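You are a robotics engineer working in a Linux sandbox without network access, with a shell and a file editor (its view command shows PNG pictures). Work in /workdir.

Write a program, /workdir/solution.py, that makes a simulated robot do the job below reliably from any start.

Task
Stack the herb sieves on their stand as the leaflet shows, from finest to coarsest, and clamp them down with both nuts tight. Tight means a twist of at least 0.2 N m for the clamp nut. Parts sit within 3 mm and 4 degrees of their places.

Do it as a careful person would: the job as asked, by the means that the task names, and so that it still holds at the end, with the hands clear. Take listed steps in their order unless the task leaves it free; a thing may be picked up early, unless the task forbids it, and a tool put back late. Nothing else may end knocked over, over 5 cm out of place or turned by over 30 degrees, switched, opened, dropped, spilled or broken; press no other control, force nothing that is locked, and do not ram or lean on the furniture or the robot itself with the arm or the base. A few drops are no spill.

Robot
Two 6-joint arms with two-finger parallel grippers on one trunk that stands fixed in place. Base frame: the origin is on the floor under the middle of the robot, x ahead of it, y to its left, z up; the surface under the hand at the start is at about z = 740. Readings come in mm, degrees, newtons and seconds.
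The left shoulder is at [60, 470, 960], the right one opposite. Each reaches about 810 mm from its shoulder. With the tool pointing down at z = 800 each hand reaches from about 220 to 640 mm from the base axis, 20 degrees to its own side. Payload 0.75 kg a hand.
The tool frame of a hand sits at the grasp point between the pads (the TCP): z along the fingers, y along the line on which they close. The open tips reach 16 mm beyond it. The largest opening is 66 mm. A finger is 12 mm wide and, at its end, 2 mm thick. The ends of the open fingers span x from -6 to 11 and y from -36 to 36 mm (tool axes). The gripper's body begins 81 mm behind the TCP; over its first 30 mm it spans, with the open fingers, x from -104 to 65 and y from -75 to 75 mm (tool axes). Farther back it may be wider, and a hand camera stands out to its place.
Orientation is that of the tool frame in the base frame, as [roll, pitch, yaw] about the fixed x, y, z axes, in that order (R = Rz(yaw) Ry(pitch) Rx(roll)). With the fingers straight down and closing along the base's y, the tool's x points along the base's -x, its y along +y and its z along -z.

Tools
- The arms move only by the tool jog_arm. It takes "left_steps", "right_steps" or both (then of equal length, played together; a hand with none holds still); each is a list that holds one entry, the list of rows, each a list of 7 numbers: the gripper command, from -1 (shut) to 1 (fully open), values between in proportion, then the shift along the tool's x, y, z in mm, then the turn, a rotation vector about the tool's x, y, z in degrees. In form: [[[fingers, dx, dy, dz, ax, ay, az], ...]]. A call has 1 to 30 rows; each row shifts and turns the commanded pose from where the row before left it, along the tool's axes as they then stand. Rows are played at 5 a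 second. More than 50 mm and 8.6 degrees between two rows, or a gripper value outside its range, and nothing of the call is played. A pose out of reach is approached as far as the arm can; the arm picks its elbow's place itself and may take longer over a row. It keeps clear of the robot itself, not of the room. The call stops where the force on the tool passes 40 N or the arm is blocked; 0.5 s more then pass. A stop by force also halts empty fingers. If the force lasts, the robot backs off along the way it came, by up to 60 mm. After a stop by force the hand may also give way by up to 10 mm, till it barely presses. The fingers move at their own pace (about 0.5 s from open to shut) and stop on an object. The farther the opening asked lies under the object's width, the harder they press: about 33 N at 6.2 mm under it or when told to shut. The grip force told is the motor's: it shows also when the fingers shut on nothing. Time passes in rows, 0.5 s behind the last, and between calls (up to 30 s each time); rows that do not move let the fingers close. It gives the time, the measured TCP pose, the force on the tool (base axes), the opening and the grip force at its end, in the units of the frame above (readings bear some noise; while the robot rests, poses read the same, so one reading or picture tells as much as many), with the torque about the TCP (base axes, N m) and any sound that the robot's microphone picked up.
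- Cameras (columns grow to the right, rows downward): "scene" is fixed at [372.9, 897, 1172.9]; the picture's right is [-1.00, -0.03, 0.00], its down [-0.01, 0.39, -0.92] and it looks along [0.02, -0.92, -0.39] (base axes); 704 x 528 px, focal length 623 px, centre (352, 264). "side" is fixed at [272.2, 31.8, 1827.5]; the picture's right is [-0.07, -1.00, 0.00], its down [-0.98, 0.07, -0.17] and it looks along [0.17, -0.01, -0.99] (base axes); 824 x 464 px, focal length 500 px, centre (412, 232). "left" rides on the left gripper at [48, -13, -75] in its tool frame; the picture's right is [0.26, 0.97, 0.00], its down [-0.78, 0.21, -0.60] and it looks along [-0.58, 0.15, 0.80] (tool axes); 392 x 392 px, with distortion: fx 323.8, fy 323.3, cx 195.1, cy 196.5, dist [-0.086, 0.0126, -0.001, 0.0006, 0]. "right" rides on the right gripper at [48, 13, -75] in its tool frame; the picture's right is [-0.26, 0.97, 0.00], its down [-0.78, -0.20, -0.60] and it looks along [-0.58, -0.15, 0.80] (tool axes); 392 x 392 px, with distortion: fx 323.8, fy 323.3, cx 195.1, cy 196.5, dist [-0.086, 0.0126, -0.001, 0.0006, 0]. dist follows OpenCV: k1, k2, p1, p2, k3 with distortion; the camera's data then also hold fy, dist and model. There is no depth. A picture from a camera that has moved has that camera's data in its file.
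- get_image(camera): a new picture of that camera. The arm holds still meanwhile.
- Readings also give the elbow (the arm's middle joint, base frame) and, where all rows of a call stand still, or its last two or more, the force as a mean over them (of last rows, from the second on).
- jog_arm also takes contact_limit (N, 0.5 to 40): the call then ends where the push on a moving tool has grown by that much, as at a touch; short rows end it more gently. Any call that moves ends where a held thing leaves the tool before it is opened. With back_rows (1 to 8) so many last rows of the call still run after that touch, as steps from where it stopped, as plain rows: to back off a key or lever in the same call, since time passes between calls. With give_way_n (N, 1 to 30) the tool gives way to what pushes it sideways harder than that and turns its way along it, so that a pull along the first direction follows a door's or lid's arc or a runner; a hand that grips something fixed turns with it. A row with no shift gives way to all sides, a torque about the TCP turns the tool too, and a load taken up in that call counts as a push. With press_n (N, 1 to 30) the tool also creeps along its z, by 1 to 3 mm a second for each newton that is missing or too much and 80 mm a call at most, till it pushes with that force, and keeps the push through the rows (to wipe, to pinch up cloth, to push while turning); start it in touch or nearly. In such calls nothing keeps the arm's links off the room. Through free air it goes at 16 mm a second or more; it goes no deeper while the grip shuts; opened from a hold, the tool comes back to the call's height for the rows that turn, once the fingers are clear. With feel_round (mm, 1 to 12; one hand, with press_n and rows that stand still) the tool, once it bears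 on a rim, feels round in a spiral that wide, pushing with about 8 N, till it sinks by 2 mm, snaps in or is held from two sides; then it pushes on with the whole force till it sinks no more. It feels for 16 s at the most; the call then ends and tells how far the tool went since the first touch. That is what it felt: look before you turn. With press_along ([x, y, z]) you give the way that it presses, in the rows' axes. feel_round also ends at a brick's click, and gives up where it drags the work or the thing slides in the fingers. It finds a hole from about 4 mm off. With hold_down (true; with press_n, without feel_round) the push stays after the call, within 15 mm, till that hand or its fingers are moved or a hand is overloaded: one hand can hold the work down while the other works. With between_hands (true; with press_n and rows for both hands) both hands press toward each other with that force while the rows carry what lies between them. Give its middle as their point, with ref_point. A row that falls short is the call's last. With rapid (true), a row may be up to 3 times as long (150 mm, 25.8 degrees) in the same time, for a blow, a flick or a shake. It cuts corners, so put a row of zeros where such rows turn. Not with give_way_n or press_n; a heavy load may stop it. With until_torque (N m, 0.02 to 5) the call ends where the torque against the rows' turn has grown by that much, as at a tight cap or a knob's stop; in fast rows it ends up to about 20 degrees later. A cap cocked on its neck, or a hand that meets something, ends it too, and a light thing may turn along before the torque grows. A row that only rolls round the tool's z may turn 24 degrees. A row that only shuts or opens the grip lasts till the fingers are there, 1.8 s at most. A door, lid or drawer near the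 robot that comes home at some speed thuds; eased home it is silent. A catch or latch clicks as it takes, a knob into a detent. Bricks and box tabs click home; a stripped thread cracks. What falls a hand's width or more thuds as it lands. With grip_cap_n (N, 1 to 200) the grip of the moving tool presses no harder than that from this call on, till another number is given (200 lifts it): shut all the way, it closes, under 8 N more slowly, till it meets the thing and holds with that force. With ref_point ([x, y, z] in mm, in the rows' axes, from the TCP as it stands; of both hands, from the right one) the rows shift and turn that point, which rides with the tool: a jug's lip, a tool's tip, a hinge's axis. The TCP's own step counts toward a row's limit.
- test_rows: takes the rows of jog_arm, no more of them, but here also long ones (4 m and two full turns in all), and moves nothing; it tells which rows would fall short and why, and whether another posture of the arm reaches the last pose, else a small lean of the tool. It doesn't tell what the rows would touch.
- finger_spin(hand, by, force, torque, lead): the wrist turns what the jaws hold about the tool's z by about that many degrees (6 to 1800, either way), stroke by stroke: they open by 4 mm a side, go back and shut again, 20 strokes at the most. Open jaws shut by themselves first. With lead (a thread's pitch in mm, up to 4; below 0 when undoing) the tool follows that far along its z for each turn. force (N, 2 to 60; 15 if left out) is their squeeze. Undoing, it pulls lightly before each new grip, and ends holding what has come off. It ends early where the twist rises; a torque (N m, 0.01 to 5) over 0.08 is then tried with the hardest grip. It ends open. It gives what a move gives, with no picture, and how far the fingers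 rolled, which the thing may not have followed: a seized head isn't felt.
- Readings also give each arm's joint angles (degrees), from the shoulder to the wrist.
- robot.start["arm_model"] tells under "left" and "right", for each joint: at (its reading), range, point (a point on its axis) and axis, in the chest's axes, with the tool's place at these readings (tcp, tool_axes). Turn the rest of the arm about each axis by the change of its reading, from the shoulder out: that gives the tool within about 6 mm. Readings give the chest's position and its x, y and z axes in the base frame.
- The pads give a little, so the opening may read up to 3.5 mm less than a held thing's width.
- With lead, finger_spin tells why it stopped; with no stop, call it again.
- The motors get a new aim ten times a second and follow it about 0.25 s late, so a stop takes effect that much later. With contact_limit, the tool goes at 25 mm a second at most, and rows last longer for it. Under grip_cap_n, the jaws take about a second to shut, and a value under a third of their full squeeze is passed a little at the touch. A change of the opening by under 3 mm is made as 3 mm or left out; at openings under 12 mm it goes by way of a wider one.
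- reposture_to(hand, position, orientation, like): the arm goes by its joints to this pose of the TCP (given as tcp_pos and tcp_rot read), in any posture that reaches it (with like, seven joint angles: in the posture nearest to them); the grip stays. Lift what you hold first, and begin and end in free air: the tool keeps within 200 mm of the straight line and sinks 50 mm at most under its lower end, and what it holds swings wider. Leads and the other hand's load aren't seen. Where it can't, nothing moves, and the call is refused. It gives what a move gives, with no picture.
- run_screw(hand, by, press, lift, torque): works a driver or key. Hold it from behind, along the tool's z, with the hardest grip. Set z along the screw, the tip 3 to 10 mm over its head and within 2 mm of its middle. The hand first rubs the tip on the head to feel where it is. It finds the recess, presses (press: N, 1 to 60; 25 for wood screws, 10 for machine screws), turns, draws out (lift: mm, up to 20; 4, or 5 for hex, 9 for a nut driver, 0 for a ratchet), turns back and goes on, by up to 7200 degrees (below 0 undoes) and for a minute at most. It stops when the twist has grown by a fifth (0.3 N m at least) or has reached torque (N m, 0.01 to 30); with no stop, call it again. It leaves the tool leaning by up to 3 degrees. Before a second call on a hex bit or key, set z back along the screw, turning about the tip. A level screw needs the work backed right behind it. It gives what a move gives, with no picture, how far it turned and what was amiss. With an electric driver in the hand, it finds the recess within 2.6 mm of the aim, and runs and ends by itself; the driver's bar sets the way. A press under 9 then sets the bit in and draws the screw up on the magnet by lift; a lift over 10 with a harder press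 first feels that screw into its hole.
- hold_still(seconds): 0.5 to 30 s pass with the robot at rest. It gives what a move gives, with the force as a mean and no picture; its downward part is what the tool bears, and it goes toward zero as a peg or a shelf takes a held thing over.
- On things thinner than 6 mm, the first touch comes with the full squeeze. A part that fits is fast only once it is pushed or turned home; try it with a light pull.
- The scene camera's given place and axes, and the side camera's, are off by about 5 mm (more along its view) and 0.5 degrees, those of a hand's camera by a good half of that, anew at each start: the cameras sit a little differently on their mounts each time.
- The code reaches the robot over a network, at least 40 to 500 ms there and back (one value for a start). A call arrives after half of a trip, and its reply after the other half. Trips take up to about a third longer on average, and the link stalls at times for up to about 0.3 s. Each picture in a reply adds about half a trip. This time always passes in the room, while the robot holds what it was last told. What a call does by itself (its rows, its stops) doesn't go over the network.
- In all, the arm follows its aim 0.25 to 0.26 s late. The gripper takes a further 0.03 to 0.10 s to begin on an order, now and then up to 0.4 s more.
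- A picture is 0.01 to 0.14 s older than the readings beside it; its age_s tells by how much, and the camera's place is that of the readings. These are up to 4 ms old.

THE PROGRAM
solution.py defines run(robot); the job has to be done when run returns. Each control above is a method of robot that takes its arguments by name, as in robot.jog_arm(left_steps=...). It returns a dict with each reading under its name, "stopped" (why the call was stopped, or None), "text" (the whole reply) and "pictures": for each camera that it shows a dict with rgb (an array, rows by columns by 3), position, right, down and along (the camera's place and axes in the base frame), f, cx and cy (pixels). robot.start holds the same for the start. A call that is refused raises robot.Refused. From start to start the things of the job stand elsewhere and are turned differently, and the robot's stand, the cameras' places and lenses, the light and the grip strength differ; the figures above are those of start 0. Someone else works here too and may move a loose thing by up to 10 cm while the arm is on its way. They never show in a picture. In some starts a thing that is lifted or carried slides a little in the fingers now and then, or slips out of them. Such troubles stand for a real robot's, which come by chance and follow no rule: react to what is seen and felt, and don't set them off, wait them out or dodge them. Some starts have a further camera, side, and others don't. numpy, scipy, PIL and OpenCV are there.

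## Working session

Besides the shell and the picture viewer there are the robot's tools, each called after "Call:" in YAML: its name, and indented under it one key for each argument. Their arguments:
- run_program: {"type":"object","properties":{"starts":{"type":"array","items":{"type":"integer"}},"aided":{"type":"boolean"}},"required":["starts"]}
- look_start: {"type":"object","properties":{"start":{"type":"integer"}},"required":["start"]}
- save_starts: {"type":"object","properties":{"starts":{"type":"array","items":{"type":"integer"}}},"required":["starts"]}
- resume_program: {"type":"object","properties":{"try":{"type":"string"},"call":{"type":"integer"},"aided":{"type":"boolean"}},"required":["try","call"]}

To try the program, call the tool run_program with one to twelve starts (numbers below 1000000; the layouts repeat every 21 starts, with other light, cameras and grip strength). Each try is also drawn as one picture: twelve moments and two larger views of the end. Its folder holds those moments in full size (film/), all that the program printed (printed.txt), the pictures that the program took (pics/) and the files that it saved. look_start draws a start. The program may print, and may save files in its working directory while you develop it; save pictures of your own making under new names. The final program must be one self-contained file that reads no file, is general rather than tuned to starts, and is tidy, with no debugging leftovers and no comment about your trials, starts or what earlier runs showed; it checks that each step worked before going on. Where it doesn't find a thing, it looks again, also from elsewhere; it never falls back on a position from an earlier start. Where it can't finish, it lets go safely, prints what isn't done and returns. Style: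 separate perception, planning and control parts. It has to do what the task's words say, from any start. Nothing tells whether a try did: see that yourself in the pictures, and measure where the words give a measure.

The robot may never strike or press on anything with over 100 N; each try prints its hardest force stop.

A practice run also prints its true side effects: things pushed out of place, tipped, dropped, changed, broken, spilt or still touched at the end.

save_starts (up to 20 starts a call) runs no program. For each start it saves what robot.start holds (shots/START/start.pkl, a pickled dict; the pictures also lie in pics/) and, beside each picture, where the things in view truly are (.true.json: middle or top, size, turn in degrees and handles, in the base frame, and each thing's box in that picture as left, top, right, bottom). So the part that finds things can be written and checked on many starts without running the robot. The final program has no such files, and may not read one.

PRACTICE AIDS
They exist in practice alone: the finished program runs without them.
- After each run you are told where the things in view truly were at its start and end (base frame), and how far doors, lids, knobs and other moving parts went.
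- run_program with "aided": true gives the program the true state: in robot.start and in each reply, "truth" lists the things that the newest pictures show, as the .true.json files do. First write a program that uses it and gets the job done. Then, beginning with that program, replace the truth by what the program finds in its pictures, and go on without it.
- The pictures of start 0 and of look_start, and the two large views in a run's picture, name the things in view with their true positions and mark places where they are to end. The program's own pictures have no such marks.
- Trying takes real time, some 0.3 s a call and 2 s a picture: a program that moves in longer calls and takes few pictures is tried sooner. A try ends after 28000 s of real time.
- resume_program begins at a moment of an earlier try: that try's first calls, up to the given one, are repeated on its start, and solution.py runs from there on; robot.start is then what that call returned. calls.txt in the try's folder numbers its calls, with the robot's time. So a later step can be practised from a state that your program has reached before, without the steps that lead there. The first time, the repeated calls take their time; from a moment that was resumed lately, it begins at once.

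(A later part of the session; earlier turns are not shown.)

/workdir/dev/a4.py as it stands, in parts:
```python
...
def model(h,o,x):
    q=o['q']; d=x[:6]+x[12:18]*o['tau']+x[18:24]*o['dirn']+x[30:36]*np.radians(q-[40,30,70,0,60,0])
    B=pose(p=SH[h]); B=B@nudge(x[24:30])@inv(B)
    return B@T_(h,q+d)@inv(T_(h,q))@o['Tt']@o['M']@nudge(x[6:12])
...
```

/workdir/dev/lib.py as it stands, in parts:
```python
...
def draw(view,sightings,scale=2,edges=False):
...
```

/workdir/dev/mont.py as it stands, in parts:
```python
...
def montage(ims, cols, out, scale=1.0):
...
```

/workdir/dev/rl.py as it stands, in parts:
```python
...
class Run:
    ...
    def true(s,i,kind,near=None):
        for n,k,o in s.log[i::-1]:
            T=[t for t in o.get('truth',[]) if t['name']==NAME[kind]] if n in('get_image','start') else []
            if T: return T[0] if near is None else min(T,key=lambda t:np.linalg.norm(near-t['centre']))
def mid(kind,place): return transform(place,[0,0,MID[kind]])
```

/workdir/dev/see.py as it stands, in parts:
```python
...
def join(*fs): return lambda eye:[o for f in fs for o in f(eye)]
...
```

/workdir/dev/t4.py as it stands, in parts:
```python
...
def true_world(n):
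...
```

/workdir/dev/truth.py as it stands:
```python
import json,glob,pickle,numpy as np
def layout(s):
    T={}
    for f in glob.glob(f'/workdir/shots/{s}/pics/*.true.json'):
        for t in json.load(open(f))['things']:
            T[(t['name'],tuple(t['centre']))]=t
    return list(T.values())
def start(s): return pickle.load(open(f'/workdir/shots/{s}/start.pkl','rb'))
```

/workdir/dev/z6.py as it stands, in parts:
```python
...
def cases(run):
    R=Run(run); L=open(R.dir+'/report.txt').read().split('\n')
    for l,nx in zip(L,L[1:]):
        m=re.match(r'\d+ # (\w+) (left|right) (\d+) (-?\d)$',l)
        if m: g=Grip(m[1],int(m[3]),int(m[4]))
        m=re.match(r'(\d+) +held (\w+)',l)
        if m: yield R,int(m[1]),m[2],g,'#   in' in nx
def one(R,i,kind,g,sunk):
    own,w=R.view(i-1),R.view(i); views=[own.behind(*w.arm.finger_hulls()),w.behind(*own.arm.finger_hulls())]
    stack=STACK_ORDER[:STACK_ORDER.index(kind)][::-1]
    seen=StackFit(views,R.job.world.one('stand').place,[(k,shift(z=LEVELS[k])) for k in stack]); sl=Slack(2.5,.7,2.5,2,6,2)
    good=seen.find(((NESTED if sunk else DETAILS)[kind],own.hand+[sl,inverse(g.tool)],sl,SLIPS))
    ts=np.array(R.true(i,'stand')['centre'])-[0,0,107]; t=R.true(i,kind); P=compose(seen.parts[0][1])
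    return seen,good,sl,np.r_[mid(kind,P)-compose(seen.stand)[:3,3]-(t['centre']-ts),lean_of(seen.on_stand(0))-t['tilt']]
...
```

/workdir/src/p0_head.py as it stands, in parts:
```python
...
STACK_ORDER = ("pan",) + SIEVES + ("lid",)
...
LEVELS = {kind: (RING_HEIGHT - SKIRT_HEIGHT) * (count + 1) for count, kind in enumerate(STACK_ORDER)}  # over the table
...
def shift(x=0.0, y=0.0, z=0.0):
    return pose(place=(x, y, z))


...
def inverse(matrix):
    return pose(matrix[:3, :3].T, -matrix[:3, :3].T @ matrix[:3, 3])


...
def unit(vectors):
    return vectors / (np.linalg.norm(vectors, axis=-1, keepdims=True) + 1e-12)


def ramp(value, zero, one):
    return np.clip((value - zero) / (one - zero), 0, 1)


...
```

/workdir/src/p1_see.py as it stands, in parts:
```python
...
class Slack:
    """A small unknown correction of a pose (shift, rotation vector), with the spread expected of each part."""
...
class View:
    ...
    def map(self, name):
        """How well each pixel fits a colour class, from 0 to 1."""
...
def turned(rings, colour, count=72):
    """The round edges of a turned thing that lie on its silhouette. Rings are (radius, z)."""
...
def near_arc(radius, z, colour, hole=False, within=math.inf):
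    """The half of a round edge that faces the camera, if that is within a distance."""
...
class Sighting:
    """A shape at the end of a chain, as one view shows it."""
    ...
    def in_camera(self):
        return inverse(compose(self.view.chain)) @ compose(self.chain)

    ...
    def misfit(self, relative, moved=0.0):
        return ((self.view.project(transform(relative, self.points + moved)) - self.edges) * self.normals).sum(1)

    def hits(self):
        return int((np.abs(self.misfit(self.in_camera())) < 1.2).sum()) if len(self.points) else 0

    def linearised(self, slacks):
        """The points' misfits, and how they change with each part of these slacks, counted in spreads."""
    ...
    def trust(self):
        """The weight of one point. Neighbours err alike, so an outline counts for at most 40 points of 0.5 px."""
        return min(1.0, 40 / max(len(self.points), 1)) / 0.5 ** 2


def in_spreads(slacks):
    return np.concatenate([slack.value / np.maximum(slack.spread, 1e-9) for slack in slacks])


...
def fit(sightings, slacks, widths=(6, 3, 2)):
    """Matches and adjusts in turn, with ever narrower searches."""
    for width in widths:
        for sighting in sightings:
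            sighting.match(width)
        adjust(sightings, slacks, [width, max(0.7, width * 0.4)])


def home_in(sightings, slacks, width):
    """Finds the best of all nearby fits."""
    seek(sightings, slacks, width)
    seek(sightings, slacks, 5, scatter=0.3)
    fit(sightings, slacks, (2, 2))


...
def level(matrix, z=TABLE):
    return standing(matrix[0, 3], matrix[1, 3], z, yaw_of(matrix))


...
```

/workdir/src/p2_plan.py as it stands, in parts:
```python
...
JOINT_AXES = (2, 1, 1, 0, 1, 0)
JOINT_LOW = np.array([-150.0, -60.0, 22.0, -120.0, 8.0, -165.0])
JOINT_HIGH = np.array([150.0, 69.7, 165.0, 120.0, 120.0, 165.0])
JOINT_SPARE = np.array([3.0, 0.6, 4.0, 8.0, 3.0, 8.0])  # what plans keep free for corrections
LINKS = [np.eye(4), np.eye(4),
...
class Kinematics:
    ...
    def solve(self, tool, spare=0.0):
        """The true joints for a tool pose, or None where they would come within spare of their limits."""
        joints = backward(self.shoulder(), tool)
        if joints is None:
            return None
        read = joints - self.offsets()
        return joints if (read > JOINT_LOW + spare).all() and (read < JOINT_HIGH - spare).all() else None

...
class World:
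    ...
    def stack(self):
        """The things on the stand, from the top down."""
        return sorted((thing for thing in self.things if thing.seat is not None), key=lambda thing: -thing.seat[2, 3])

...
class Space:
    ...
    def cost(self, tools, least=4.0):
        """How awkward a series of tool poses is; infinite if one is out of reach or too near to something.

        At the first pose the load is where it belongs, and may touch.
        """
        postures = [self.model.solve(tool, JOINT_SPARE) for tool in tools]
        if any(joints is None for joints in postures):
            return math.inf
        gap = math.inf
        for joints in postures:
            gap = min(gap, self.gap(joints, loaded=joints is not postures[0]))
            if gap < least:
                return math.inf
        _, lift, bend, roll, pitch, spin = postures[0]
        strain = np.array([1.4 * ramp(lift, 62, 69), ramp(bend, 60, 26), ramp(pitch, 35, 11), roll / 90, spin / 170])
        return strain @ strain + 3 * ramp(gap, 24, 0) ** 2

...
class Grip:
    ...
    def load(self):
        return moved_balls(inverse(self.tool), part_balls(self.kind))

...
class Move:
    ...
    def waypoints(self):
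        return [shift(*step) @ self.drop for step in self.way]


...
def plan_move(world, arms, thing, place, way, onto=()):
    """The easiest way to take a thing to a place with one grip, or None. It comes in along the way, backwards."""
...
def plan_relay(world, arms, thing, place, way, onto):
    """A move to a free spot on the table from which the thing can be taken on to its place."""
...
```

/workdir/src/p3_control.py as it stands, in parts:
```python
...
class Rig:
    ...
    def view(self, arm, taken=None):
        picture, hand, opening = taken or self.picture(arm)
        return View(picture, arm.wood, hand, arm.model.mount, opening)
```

View /workdir/v/a.png

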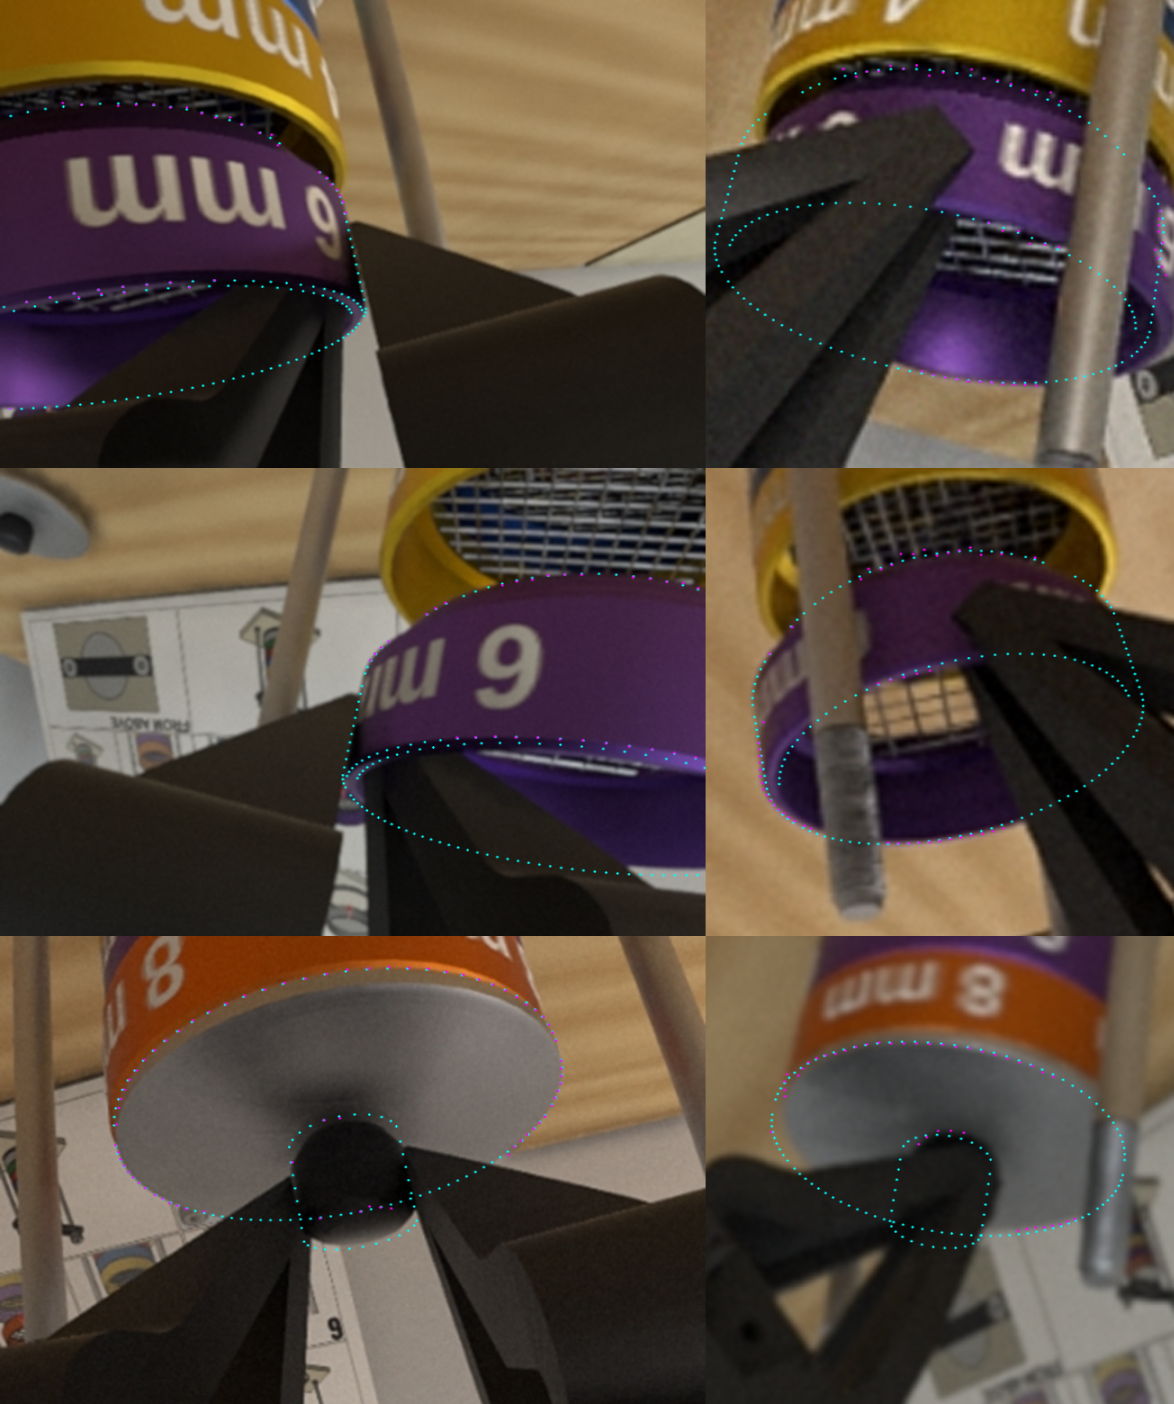

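```bash
cd /workdir/dev && cat > z8.py <<'E'
from z6 import *
C=np.array([(38.3,10),(39,9.3),(39,7),(34.6,1.2),(33.4,0),(10,10),(10,26),(9,27)],float)
def shape(sk):
    return [turned([tuple(x) for x in C[:5 if sk else 3]],None,96),near_arc(*C[0],None,within=140),turned([tuple(x) for x in C[5:]],'dark',36)]
cs=[]
for run in('015_start2','015_start5','015_start9','015_start13','015_start14'):
    for R,i,kind,g,sunk in cases(run):
        if kind=='lid':
            seen,good,sl,e=one(R,i,kind,g,sunk); print(e.round(1),end=' ')
            cs.append((not sunk,[s.view for s in seen.loose],seen.loose[0].chain,[sl],R,i,seen))
    for i,tag,kind in R.reports:
        if kind=='lid' and tag=='confirm':
            t=R.true(i,kind); gauge=mid('stand',R.job.world.one('stand').place)-R.true(i,'stand')['centre']; gauge[2]=0
            v=R.view(i); sl=Slack(3,3,1,.2,.2,0); ch=[shift(*(t['centre']+gauge-[0,0,13])),sl]; home_in([Sighting(v,shape(1),ch)],[sl],16)
            cs.append((True,[v],ch,[sl],R,i,None))
for it in range(6):
    N=np.zeros((C.size,C.size)); b=np.zeros(C.size); tot=[0,0]; cnt=np.zeros(len(C),int); ims=[]
    for sk,views,ch,slacks,R,i,seen in cs:
        S=[Sighting(v,shape(sk),ch) for v in views]; fit(S,slacks,(6,3) if it<2 else(3,2))
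        ims.append(draw(views[0],S,2,True)[:450])
        n=6*len(slacks); A=np.zeros((n+C.size,)*2); A[:n,:n]=np.eye(n); g=np.r_[in_spreads(slacks),np.zeros(C.size)]
        for s in S:
            if not len(s.points): continue
            m,J=s.linearised(slacks); rel=s.in_camera(); o=unit(s.points*[1,1,0]); K=np.zeros((len(m),C.size))
            dr,dz=(s.misfit(rel,.01*o)-m)*100,(s.misfit(rel,np.array([0,0,.01]))-m)*100
            rz=np.c_[np.hypot(*s.points[:,:2].T),s.points[:,2]]
            for k,c in enumerate(C):
                on=np.abs(rz-c).max(1)<1e-6; K[on,2*k]=dr[on]; K[on,2*k+1]=dz[on]; cnt[k]+=on.sum()
            J=np.c_[J,K]; w=s.trust()*s.weights/(1+(m/(2 if it<2 else 1))**2)**2; A+=J.T@(J*w[:,None]); g+=J.T@(w*m); tot[0]+=s.hits(); tot[1]+=s.expected
        X=np.linalg.solve(A[:n,:n],A[:n,n:]); N+=A[n:,n:]-A[n:,:n]@X; b+=g[n:]-X.T@g[:n]
    sp=np.full(C.shape,.4); sp[3:5]=sp[2,1]=sp[7,1]=1e-3
    P=N+np.diag(sp.ravel()**-2.); C+=-np.linalg.solve(P,b).reshape(-1,2)
    print(tot,C.round(2).tolist())
print(cnt); montage(ims[::max(1,len(ims)//6)][:6],2,'/workdir/v/a.png',.8)
E
python3 z8.py
cd /workdir; python3 - <<'E'
p='src/p2_plan.py'; s=open(p).read()
s=s.replace("JOINT_LOW = np.array([-150.0, -60.0, 22.0,","JOINT_LOW = np.array([-150.0, -60.0, 17.0,").replace("JOINT_SPARE = np.array([3.0, 0.6, 4.0,","JOINT_SPARE = np.array([3.0, 0.6, 13.0,")
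s=s.replace("1.4 * ramp(lift, 62, 69), ramp(bend, 60, 26),","1.8 * ramp(lift, 61, 69), 2.2 * ramp(bend, 62, 30),")
open(p,'w').write(s)
E
cat > dev/t6.py <<'E'
from t4 import *
for n in map(int,sys.argv[1:]):
    w,rig=true_world(n); st=w.one('stand'); out=[]
    for k in STACK_ORDER:
        th=w.one(k); place=st.place@shift(z=LEVELS[k]); onto=w.stack()+[st]; way=[(0,0,22),(-55,0,25),(-110,0,30)]
        m=plan_move(w,rig.arms,th,place,way,onto)
        if not m:
            try: r=plan_relay(w,rig.arms,th,place,way,onto); th.place=level(r.drop@inverse(r.grip.tool)); out.append(f'relay{k[:2]}{r.cost:.1f}'); m=plan_move(w,rig.arms,th,place,way,onto)
            except Failure: pass
        if not m: out.append(k+':NONE')
        elif m.cost>3:
            q=[m.arm.model.solve(t) for t in(m.pick,m.drop,m.waypoints()[0])]; out.append(f'{k[:3]}:{m.arm.name[0]}{m.grip.tilt}/{m.cost:.1f}(pick {q[0][1]:.0f},{q[0][2]:.0f} drop {q[1][1]:.0f},{q[2][2]:.0f})')
        th.place=place; th.seat=shift(z=LEVELS[k])
    print(n,st.place[:2,3],' '.join(out))
E
cd dev; (python3 t6.py 0 1 2 3 4 5 6 7 8 9 10 > /tmp/o1 & python3 t6.py 11 12 13 14 15 16 17 18 19 20 > /tmp/o2; wait); cat /tmp/o1 /tmp/o2
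```

```text
[-0.5  0.  -0.1 -0.2] [-0.7  1.   0.2 -0.3] [-0.4  0.7  0.7  0.3] [-0.3 -0.1  0.6  0.1] [ 0.5 -0.4  0.2 -0.1] [ 0.8 -0.2  0.4 -0.1] [ 0.6 -1.  -0.2 -0.5] [ 0.8 -0.6  0.1  0.3] [ 1.  -0.7  0.7  0.9] [-0.2  0.7  0.1 -0. ] [0.6 0.8 0.4 0.3] [-0.1  0.4  0.4  1.2] [ 0.5  0.6 -0.1 -0.1] [0.4 0.5 0.2 0.4] [ 0.1  1.3  0.8 -0.2] [0.2 1.2 0.3 0.3] [-0.3  0.1  0.4 -0.6] [0.3 0.5 0.8 0.3] [-0.6 -0.2 -0.5 -0.3] [-0.5 -0.3 -0.2  0.5] [ 0.2 -0.6  0.2  0.3] [0.2 0.2 0.3 0.1] [-0.2  0.8  0.6  0.4] [-0.2  0.8  0.3  0.3] [-0.5  0.5  0.7  0.4] [ 0.5  0.4  0.4 -0.1] [ 0.7 -0.5 -1.   0.5] [-1.5  0.1  3.3  0.7] [3625, 5719] [[38.49, 9.86], [39.06, 9.34], [39.0, 7.0], [34.6, 1.2], [33.4, -0.0], [9.68, 10.23], [10.03, 25.06], [8.12, 27.0]]
[3662, 5716] [[38.84, 9.72], [39.07, 9.4], [38.97, 7.0], [34.6, 1.2], [33.4, 0.0], [9.35, 10.42], [10.25, 24.62], [7.83, 27.0]]
[4188, 5703] [[38.95, 9.61], [39.07, 9.4], [38.98, 7.0], [34.6, 1.2], [33.4, 0.0], [9.3, 10.71], [10.31, 24.52], [7.82, 27.0]]
[4395, 5700] [[39.03, 9.52], [39.08, 9.37], [38.98, 7.0], [34.6, 1.2], [33.4, -0.0], [9.23, 10.86], [10.32, 24.51], [7.81, 27.0]]
[4510, 5703] [[39.06, 9.46], [39.08, 9.35], [38.99, 7.0], [34.6, 1.2], [33.4, -0.0], [9.13, 10.86], [10.32, 24.49], [7.79, 27.0]]
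[4531, 5703] [[39.07, 9.42], [39.08, 9.31], [39.0, 7.0], [34.6, 1.2], [33.4, -0.0], [9.03, 10.82], [10.33, 24.47], [7.78, 27.0]]
[2565  233  870  167  607  288  117   22]
0 [570. -20.] gre:l46/3.4(pick 53,75 drop 62,49) red:l51/3.5(pick 41,106 drop 59,54) yel:l51/3.0(pick 56,71 drop 55,53)
1 [570. -20.] yel:l51/3.2(pick 63,57 drop 55,53)
2 [520.  80.] blu:r51/4.7(pick 41,107 drop 59,48) lid:r56/5.0(pick 60,66 drop 51,50)
3 [520.  30.] 
4 [570.  30.] pan:r51/5.4(pick 35,122 drop 65,50) blu:r51/3.4(pick 60,63 drop 59,49) ora:r51/3.6(pick 47,93 drop 54,46) lid:r51/4.1(pick 58,66 drop 53,44)
5 [ 520. -170.] relayre0.9 yel:r51/5.2(pick 66,50 drop 36,90)
6 [ 520. -170.] pan:r41/5.9(pick 64,49 drop 43,90) relayye1.6
7 [520.  30.] gre:l41/3.0(pick 39,102 drop 48,75)
8 [520. -70.] gre:l51/4.5(pick 63,57 drop 61,53) red:l51/5.0(pick 35,124 drop 63,46) yel:l51/4.1(pick 37,118 drop 59,44) pur:l51/3.7(pick 61,61 drop 58,43)
9 [520.  30.] pur:l51/5.6(pick 67,49 drop 39,80)
10 [570. -70.] pan:r46/3.6(pick 36,114 drop 61,55) relayre0.4 yel:l56/8.2(pick 55,78 drop 65,35) pur:l56/8.4(pick 63,60 drop 64,33)
11 [520.  30.] relaypa0.3 gre:l41/3.4(pick 34,114 drop 48,75)
12 [520. 130.] relaypa0.3 relayli0.4
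13 [520.  30.] pan:r46/3.2(pick 35,117 drop 60,57) gre:l46/3.6(pick 37,112 drop 61,51)
14 [570. -20.] red:l46/3.2(pick 57,66 drop 60,48) yel:l51/3.0(pick 56,73 drop 55,53) pur:l51/3.6(pick 64,56 drop 53,52)
15 [520.  80.] pan:l51/6.3(pick 68,47 drop 57,66) relaybl1.7 pur:r51/4.4(pick 60,64 drop 56,46) lid:r51/5.0(pick 61,61 drop 53,42)
16 [520.  30.] relaypa0.4 pur:l46/3.9(pick 64,53 drop 54,47)
17 [520.  30.] gre:l41/3.1(pick 36,109 drop 48,75)
18 [620.  30.] relaypa0.4 pan:l46/5.3(pick 58,65 drop 63,50) gre:l46/3.3(pick 62,56 drop 61,51) red:l46/3.3(pick 56,69 drop 61,45) blu:r56/10.8(pick 65,57 drop 67,36) yel:l51/3.4(pick 47,92 drop 54,55) pur:l51/3.1(pick 62,59 drop 52,54) ora:l51/3.0(pick 60,62 drop 51,52) lid:r56/7.3(pick 59,69 drop 59,34)
19 [520.  30.] red:l41/3.5(pick 26,134 drop 58,49) lid:r51/3.1(pick 34,126 drop 47,56)
20 [570.  30.] blu:r51/4.7(pick 62,59 drop 59,50) ora:r51/3.5(pick 53,79 drop 54,46) lid:r51/4.1(pick 59,66 drop 53,44)
```

View /workdir/v/a.png

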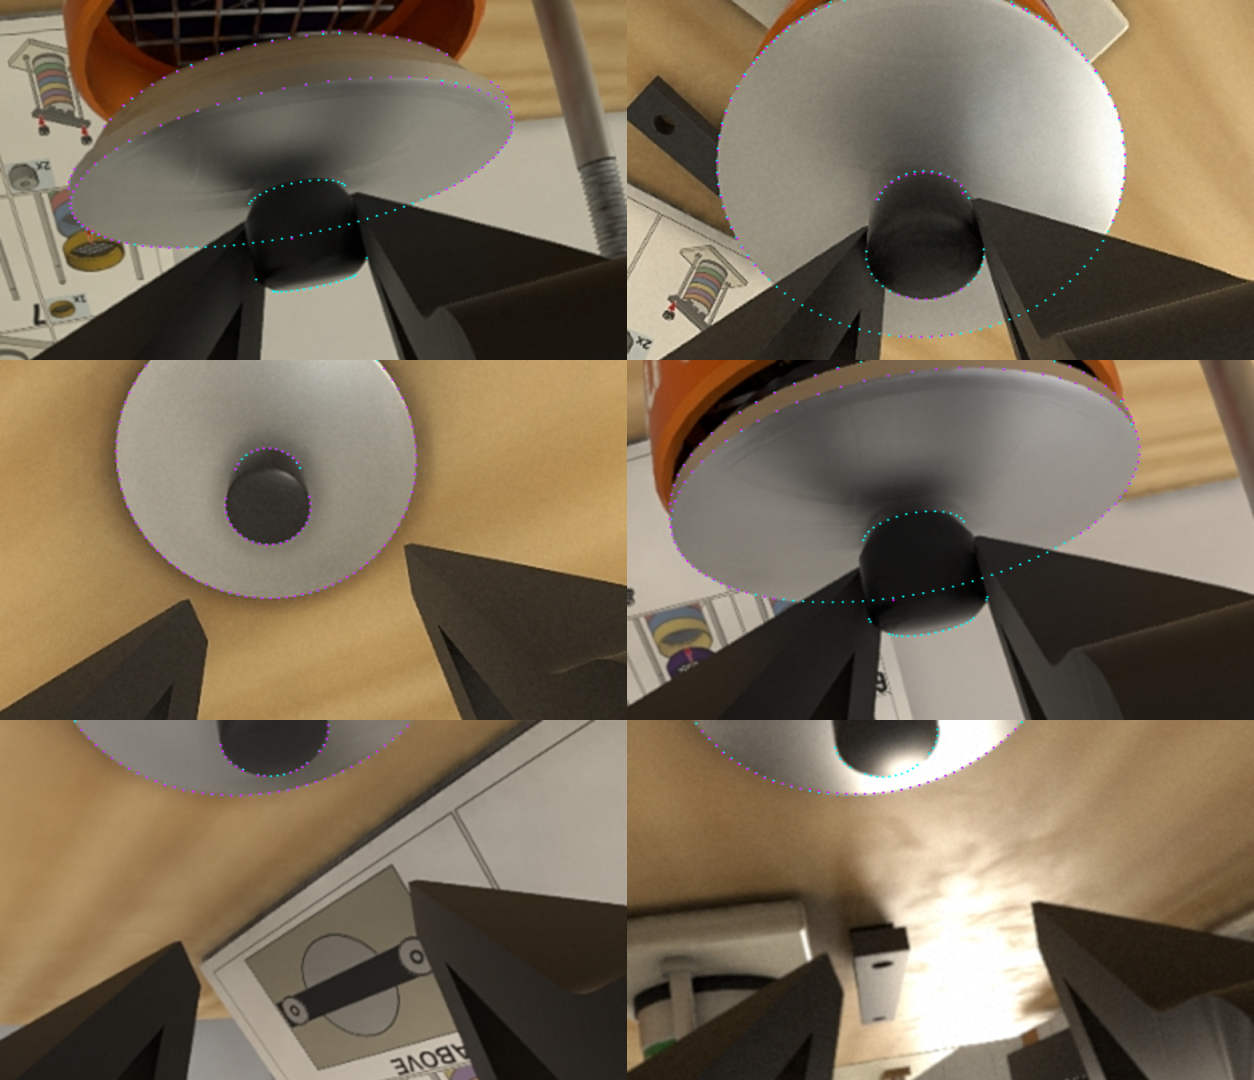

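```bash
cd /workdir && grep -n "finger_spin" -r runs/0{04,05,06,08,09}*/calls.txt | head -5; python3 - <<'E'
import pickle,glob
for f in sorted(glob.glob('/workdir/runs/00*/log.pkl')):
    try: L=pickle.load(open(f,'rb'))
    except Exception as e: continue
    for n,k,o in L:
        if n=='finger_spin': print(f,k,o['stopped'],o['text'][:700],'\n',[x for x in o if not x.startswith(('left','right'))])
E
```

```text
runs/008_start6/calls.txt:33:33 40.8 s finger_spin
runs/008_start6/calls.txt:34:34 78.0 s finger_spin
runs/008_start6/calls.txt:35:35 121.3 s finger_spin
runs/008_start6/calls.txt:36:36 154.5 s finger_spin
runs/008_start6/calls.txt:37:37 186.3 s finger_spin
/workdir/runs/008_start6/log.pkl {'hand': 'right', 'by': 180, 'force': 15, 'torque': 0.3, 'lead': 1.25} None time: 40.8
left_tcp_pos: [340.1, 92.9, 985.5]
left_tcp_rot: [179.3, -0.6, 179.8]
left_contact_force: [-0.2, -0.5, 0.2]
left_mean force: [-0.5, 0.19, -0.08]
left_wrist_torque: [-0.02, 0.01, -0.03]
left_opening: 65.9
left_gripper_force: 0.0
left_joint angles: [53.4, 23.5, 0.0, 71.5, 0.1, 86.0, 53.1]
left_elbow: [164.3, 329.9, 1211.1]
right_tcp_pos: [515.2, -241.8, 957.9]
right_tcp_rot: [-179.3, 0.5, 80.1]
right_contact_force: [13.5, 6.7, 1.9]
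right_mean force: [17.58, 8.25, 2.44]
right_wrist_torque: [-0.19, 0.1, 0.05]
right_opening: 39.0
right_gripper_force: 0.1
right_joint angles: [26.6, 32.9, 0.0, 61.3, 0.1, 86.6, 126.5]
right_elbow: [250.0, -375.1, 1179.0]
chest position: [0.0, -0.0, 960.0] 
 ['stopped', 'text', 'time', 'chest position', 'chest axes', 'fingers rolled', 'strokes', 'truth', 'pictures']
/workdir/runs/008_start6/log.pkl {'hand': 'right', 'by': 180, 'force': 15, 'torque': 0.3, 'lead': 1.25} the arm has no room for the strokes time: 78.0
left_tcp_pos: [340.2, 93.0, 985.4]
left_tcp_rot: [179.2, -0.6, 179.8]
left_contact_force: [0.9, 0.8, 0.4]
left_wrist_torque: [-0.02, 0.0, -0.04]
left_opening: 65.9
left_gripper_force: 0.0
left_joint angles: [53.4, 23.5, 0.0, 71.5, 0.1, 86.0, 53.1]
left_elbow: [164.3, 329.9, 1211.1]
right_tcp_pos: [515.3, -241.1, 961.7]
right_tcp_rot: [-179.1, 0.4, 45.4]
right_contact_force: [-7.0, -3.0, -0.3]
right_wrist_torque: [0.05, -0.31, 0.05]
right_opening: 25.9
right_gripper_force: 12.6
right_joint angles: [26.4, 32.8, 0.0, 60.8, 0.8, 87.1, 160.9]
right_elbow: [249.9, -375.9, 1180.1]
chest position: [0.0, -0.0, 960.0]
chest axes: [[1.0, 0.0, 0.0], [0.0, 1.0, 0.0], [0.0, 0.0, 1.0]]
fingers r 
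 ['stopped', 'text', 'time', 'chest position', 'chest axes', 'fingers rolled', 'strokes', 'truth', 'pictures']
/workdir/runs/008_start6/log.pkl {'hand': 'right', 'by': 180, 'force': 15, 'torque': 0.3, 'lead': 1.25} the arm has no room for the strokes time: 121.3
left_tcp_pos: [340.2, 93.0, 985.4]
left_tcp_rot: [179.2, -0.6, 179.8]
left_contact_force: [-0.1, -0.1, 0.3]
left_wrist_torque: [-0.01, -0.02, 0.0]
left_opening: 65.9
left_gripper_force: 0.0
left_joint angles: [53.4, 23.5, 0.0, 71.5, 0.1, 86.0, 53.1]
left_elbow: [164.3, 329.9, 1211.1]
right_tcp_pos: [515.7, -240.5, 960.8]
right_tcp_rot: [-178.5, 0.0, 41.6]
right_contact_force: [-4.8, -2.3, -0.2]
right_wrist_torque: [0.01, -0.38, 0.04]
right_opening: 25.9
right_gripper_force: 12.8
right_joint angles: [26.2, 32.7, 0.0, 61.1, 1.5, 86.6, 164.4]
right_elbow: [249.9, -375.9, 1180.1]
chest position: [0.1, -0.0, 960.0]
chest axes: [[1.0, 0.0, -0.0001], [0.0, 1.0, 0.0], [0.0001, 0.0, 1.0]] 
 ['stopped', 'text', 'time', 'chest position', 'chest axes', 'fingers rolled', 'strokes', 'truth', 'pictures']
/workdir/runs/008_start6/log.pkl {'hand': 'right', 'by': 180, 'force': 15, 'torque': 0.3, 'lead': 1.25} the arm has no room for the strokes time: 154.5
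left_tcp_pos: [340.3, 93.0, 985.4]
left_tcp_rot: [179.2, -0.6, 179.8]
left_contact_force: [0.1, 0.1, 0.2]
left_wrist_torque: [0.0, -0.01, -0.01]
left_opening: 65.9
left_gripper_force: 0.1
left_joint angles: [53.4, 23.5, 0.0, 71.5, 0.1, 86.0, 53.1]
left_elbow: [164.3, 329.9, 1211.1]
right_tcp_pos: [514.8, -241.7, 960.1]
right_tcp_rot: [-177.9, 0.0, 41.2]
right_contact_force: [0.9, 0.9, -0.5]
right_wrist_torque: [-0.04, -0.33, 0.02]
right_opening: 25.6
right_gripper_force: 12.4
right_joint angles: [25.9, 32.5, 0.0, 61.6, 2.0, 86.4, 164.5]
right_elbow: [250.1, -378.0, 1181.0]
chest position: [0.0, -0.0, 960.0]
chest axes: [[1.0, 0.0, 0.0], [0.0, 1.0, 0.0], [0.0, 0.0, 1.0]]
fingers r 
 ['stopped', 'text', 'time', 'chest position', 'chest axes', 'fingers rolled', 'strokes', 'truth', 'pictures']
/workdir/runs/008_start6/log.pkl {'hand': 'right', 'by': 720, 'force': 15, 'torque': 0.3, 'lead': 1.25} the arm has no room for the strokes time: 186.3
left_tcp_pos: [340.3, 93.0, 985.4]
left_tcp_rot: [179.2, -0.6, 179.8]
left_contact_force: [-0.8, -0.2, 0.4]
left_wrist_torque: [-0.02, -0.02, -0.06]
left_opening: 65.9
left_gripper_force: 0.1
left_joint angles: [53.4, 23.5, 0.0, 71.5, 0.1, 86.0, 53.1]
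left_elbow: [164.3, 329.9, 1211.1]
right_tcp_pos: [514.3, -242.9, 959.6]
right_tcp_rot: [-177.3, -0.1, 43.3]
right_contact_force: [11.7, 5.6, 3.0]
right_wrist_torque: [-0.17, 0.27, 0.07]
right_opening: 25.0
right_gripper_force: 11.9
right_joint angles: [25.5, 32.4, 0.0, 61.9, 2.6, 86.4, 162.0]
right_elbow: [250.0, -378.9, 1181.0]
chest position: [0.0, -0.0, 960.0]
chest axes: [[1.0, 0.0, 0.0], [0.0, 1.0, 0.0], [0.0, 0.0, 1.0]]
finge 
 ['stopped', 'text', 'time', 'chest position', 'chest axes', 'fingers rolled', 'strokes', 'truth', 'pictures']
/workdir/runs/008_start6/log.pkl {'hand': 'right', 'by': 720, 'force': 15, 'torque': 0.3, 'lead': 1.25} the arm has no room for the strokes time: 241.6
left_tcp_pos: [340.3, 93.0, 985.4]
left_tcp_rot: [179.2, -0.6, 179.8]
left_contact_force: [-0.8, -0.1, -0.1]
left_wrist_torque: [-0.01, 0.0, 0.01]
left_opening: 65.9
left_gripper_force: 0.1
left_joint angles: [53.4, 23.5, 0.0, 71.5, 0.1, 86.0, 53.1]
left_elbow: [164.3, 329.9, 1211.1]
right_tcp_pos: [516.7, -244.4, 957.4]
right_tcp_rot: [-177.3, -2.1, 66.0]
right_contact_force: [4.1, 0.6, 1.9]
right_wrist_torque: [-0.03, -0.37, 0.04]
right_opening: 25.9
right_gripper_force: 13.2
right_joint angles: [24.9, 32.3, 0.0, 62.4, 3.5, 85.4, 138.5]
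right_elbow: [251.2, -380.9, 1181.9]
chest position: [0.0, -0.0, 960.0]
chest axes: [[1.0, 0.0, 0.0], [0.0, 1.0, 0.0], [0.0, 0.0, 1.0]]
fingers 
 ['stopped', 'text', 'time', 'chest position', 'chest axes', 'fingers rolled', 'strokes', 'truth', 'pictures']
/workdir/runs/008_start6/log.pkl {'hand': 'right', 'by': 720, 'force': 15, 'torque': 0.3, 'lead': 1.25} the force on the tool changed by as much as was asked; the commanded pose is now the measured one time: 274.6
left_tcp_pos: [340.3, 93.0, 985.4]
left_tcp_rot: [179.2, -0.6, 179.8]
left_contact_force: [0.3, 0.3, 0.9]
left_wrist_torque: [-0.02, 0.03, 0.0]
left_opening: 65.9
left_gripper_force: 0.0
left_joint angles: [53.4, 23.5, 0.0, 71.5, 0.1, 86.0, 53.1]
left_elbow: [164.3, 329.9, 1211.1]
right_tcp_pos: [515.8, -245.9, 995.2]
right_tcp_rot: [-176.7, -1.1, 58.6]
right_contact_force: [-13.4, -6.7, -5.8]
right_wrist_torque: [0.2, -0.25, 0.03]
right_opening: 65.9
right_gripper_force: 0.1
right_joint angles: [24.8, 32.4, 0.0, 55.0, 3.4, 93.4, 146.3]
right_elbow: [251.9, -381.0, 1181.0]
chest position: [0.0, -0.0, 960.0]
chest axes: [[1.0, 0.0, 0.0], [0.0, 1.0, 0.0], [0.0, 0.0, 1.0]]
stopped:  
 ['stopped', 'text', 'time', 'chest position', 'chest axes', 'fingers rolled', 'strokes', 'truth', 'pictures']
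/workdir/runs/008_start6/log.pkl {'hand': 'right', 'by': 720, 'force': 15, 'torque': 0.3, 'lead': 1.25} the jaws are shut, and hold nothing time: 278.6
left_tcp_pos: [340.3, 93.0, 985.4]
left_tcp_rot: [179.2, -0.6, 179.8]
left_contact_force: [-0.5, -0.2, -0.5]
left_mean force: [-0.06, -0.23, 0.17]
left_wrist_torque: [-0.02, 0.0, 0.01]
left_opening: 65.9
left_gripper_force: 0.1
left_joint angles: [53.4, 23.5, 0.0, 71.5, 0.1, 86.0, 53.1]
left_elbow: [164.3, 329.9, 1211.1]
right_tcp_pos: [516.5, -246.1, 995.4]
right_tcp_rot: [-176.9, -1.2, 58.6]
right_contact_force: [0.6, -0.7, -0.7]
right_mean force: [1.94, 0.46, 0.64]
right_wrist_torque: [0.05, 0.08, 0.02]
right_opening: 0.0
right_gripper_force: 14.0
right_joint angles: [24.8, 32.4, 0.0, 55.0, 3.3, 93.3, 146.3]
right_elbow: [251.9, -381.0, 1181.0]
chest position: [0.0, -0.0, 960. 
 ['stopped', 'text', 'time', 'chest position', 'chest axes', 'fingers rolled', 'strokes', 'truth', 'pictures']
```

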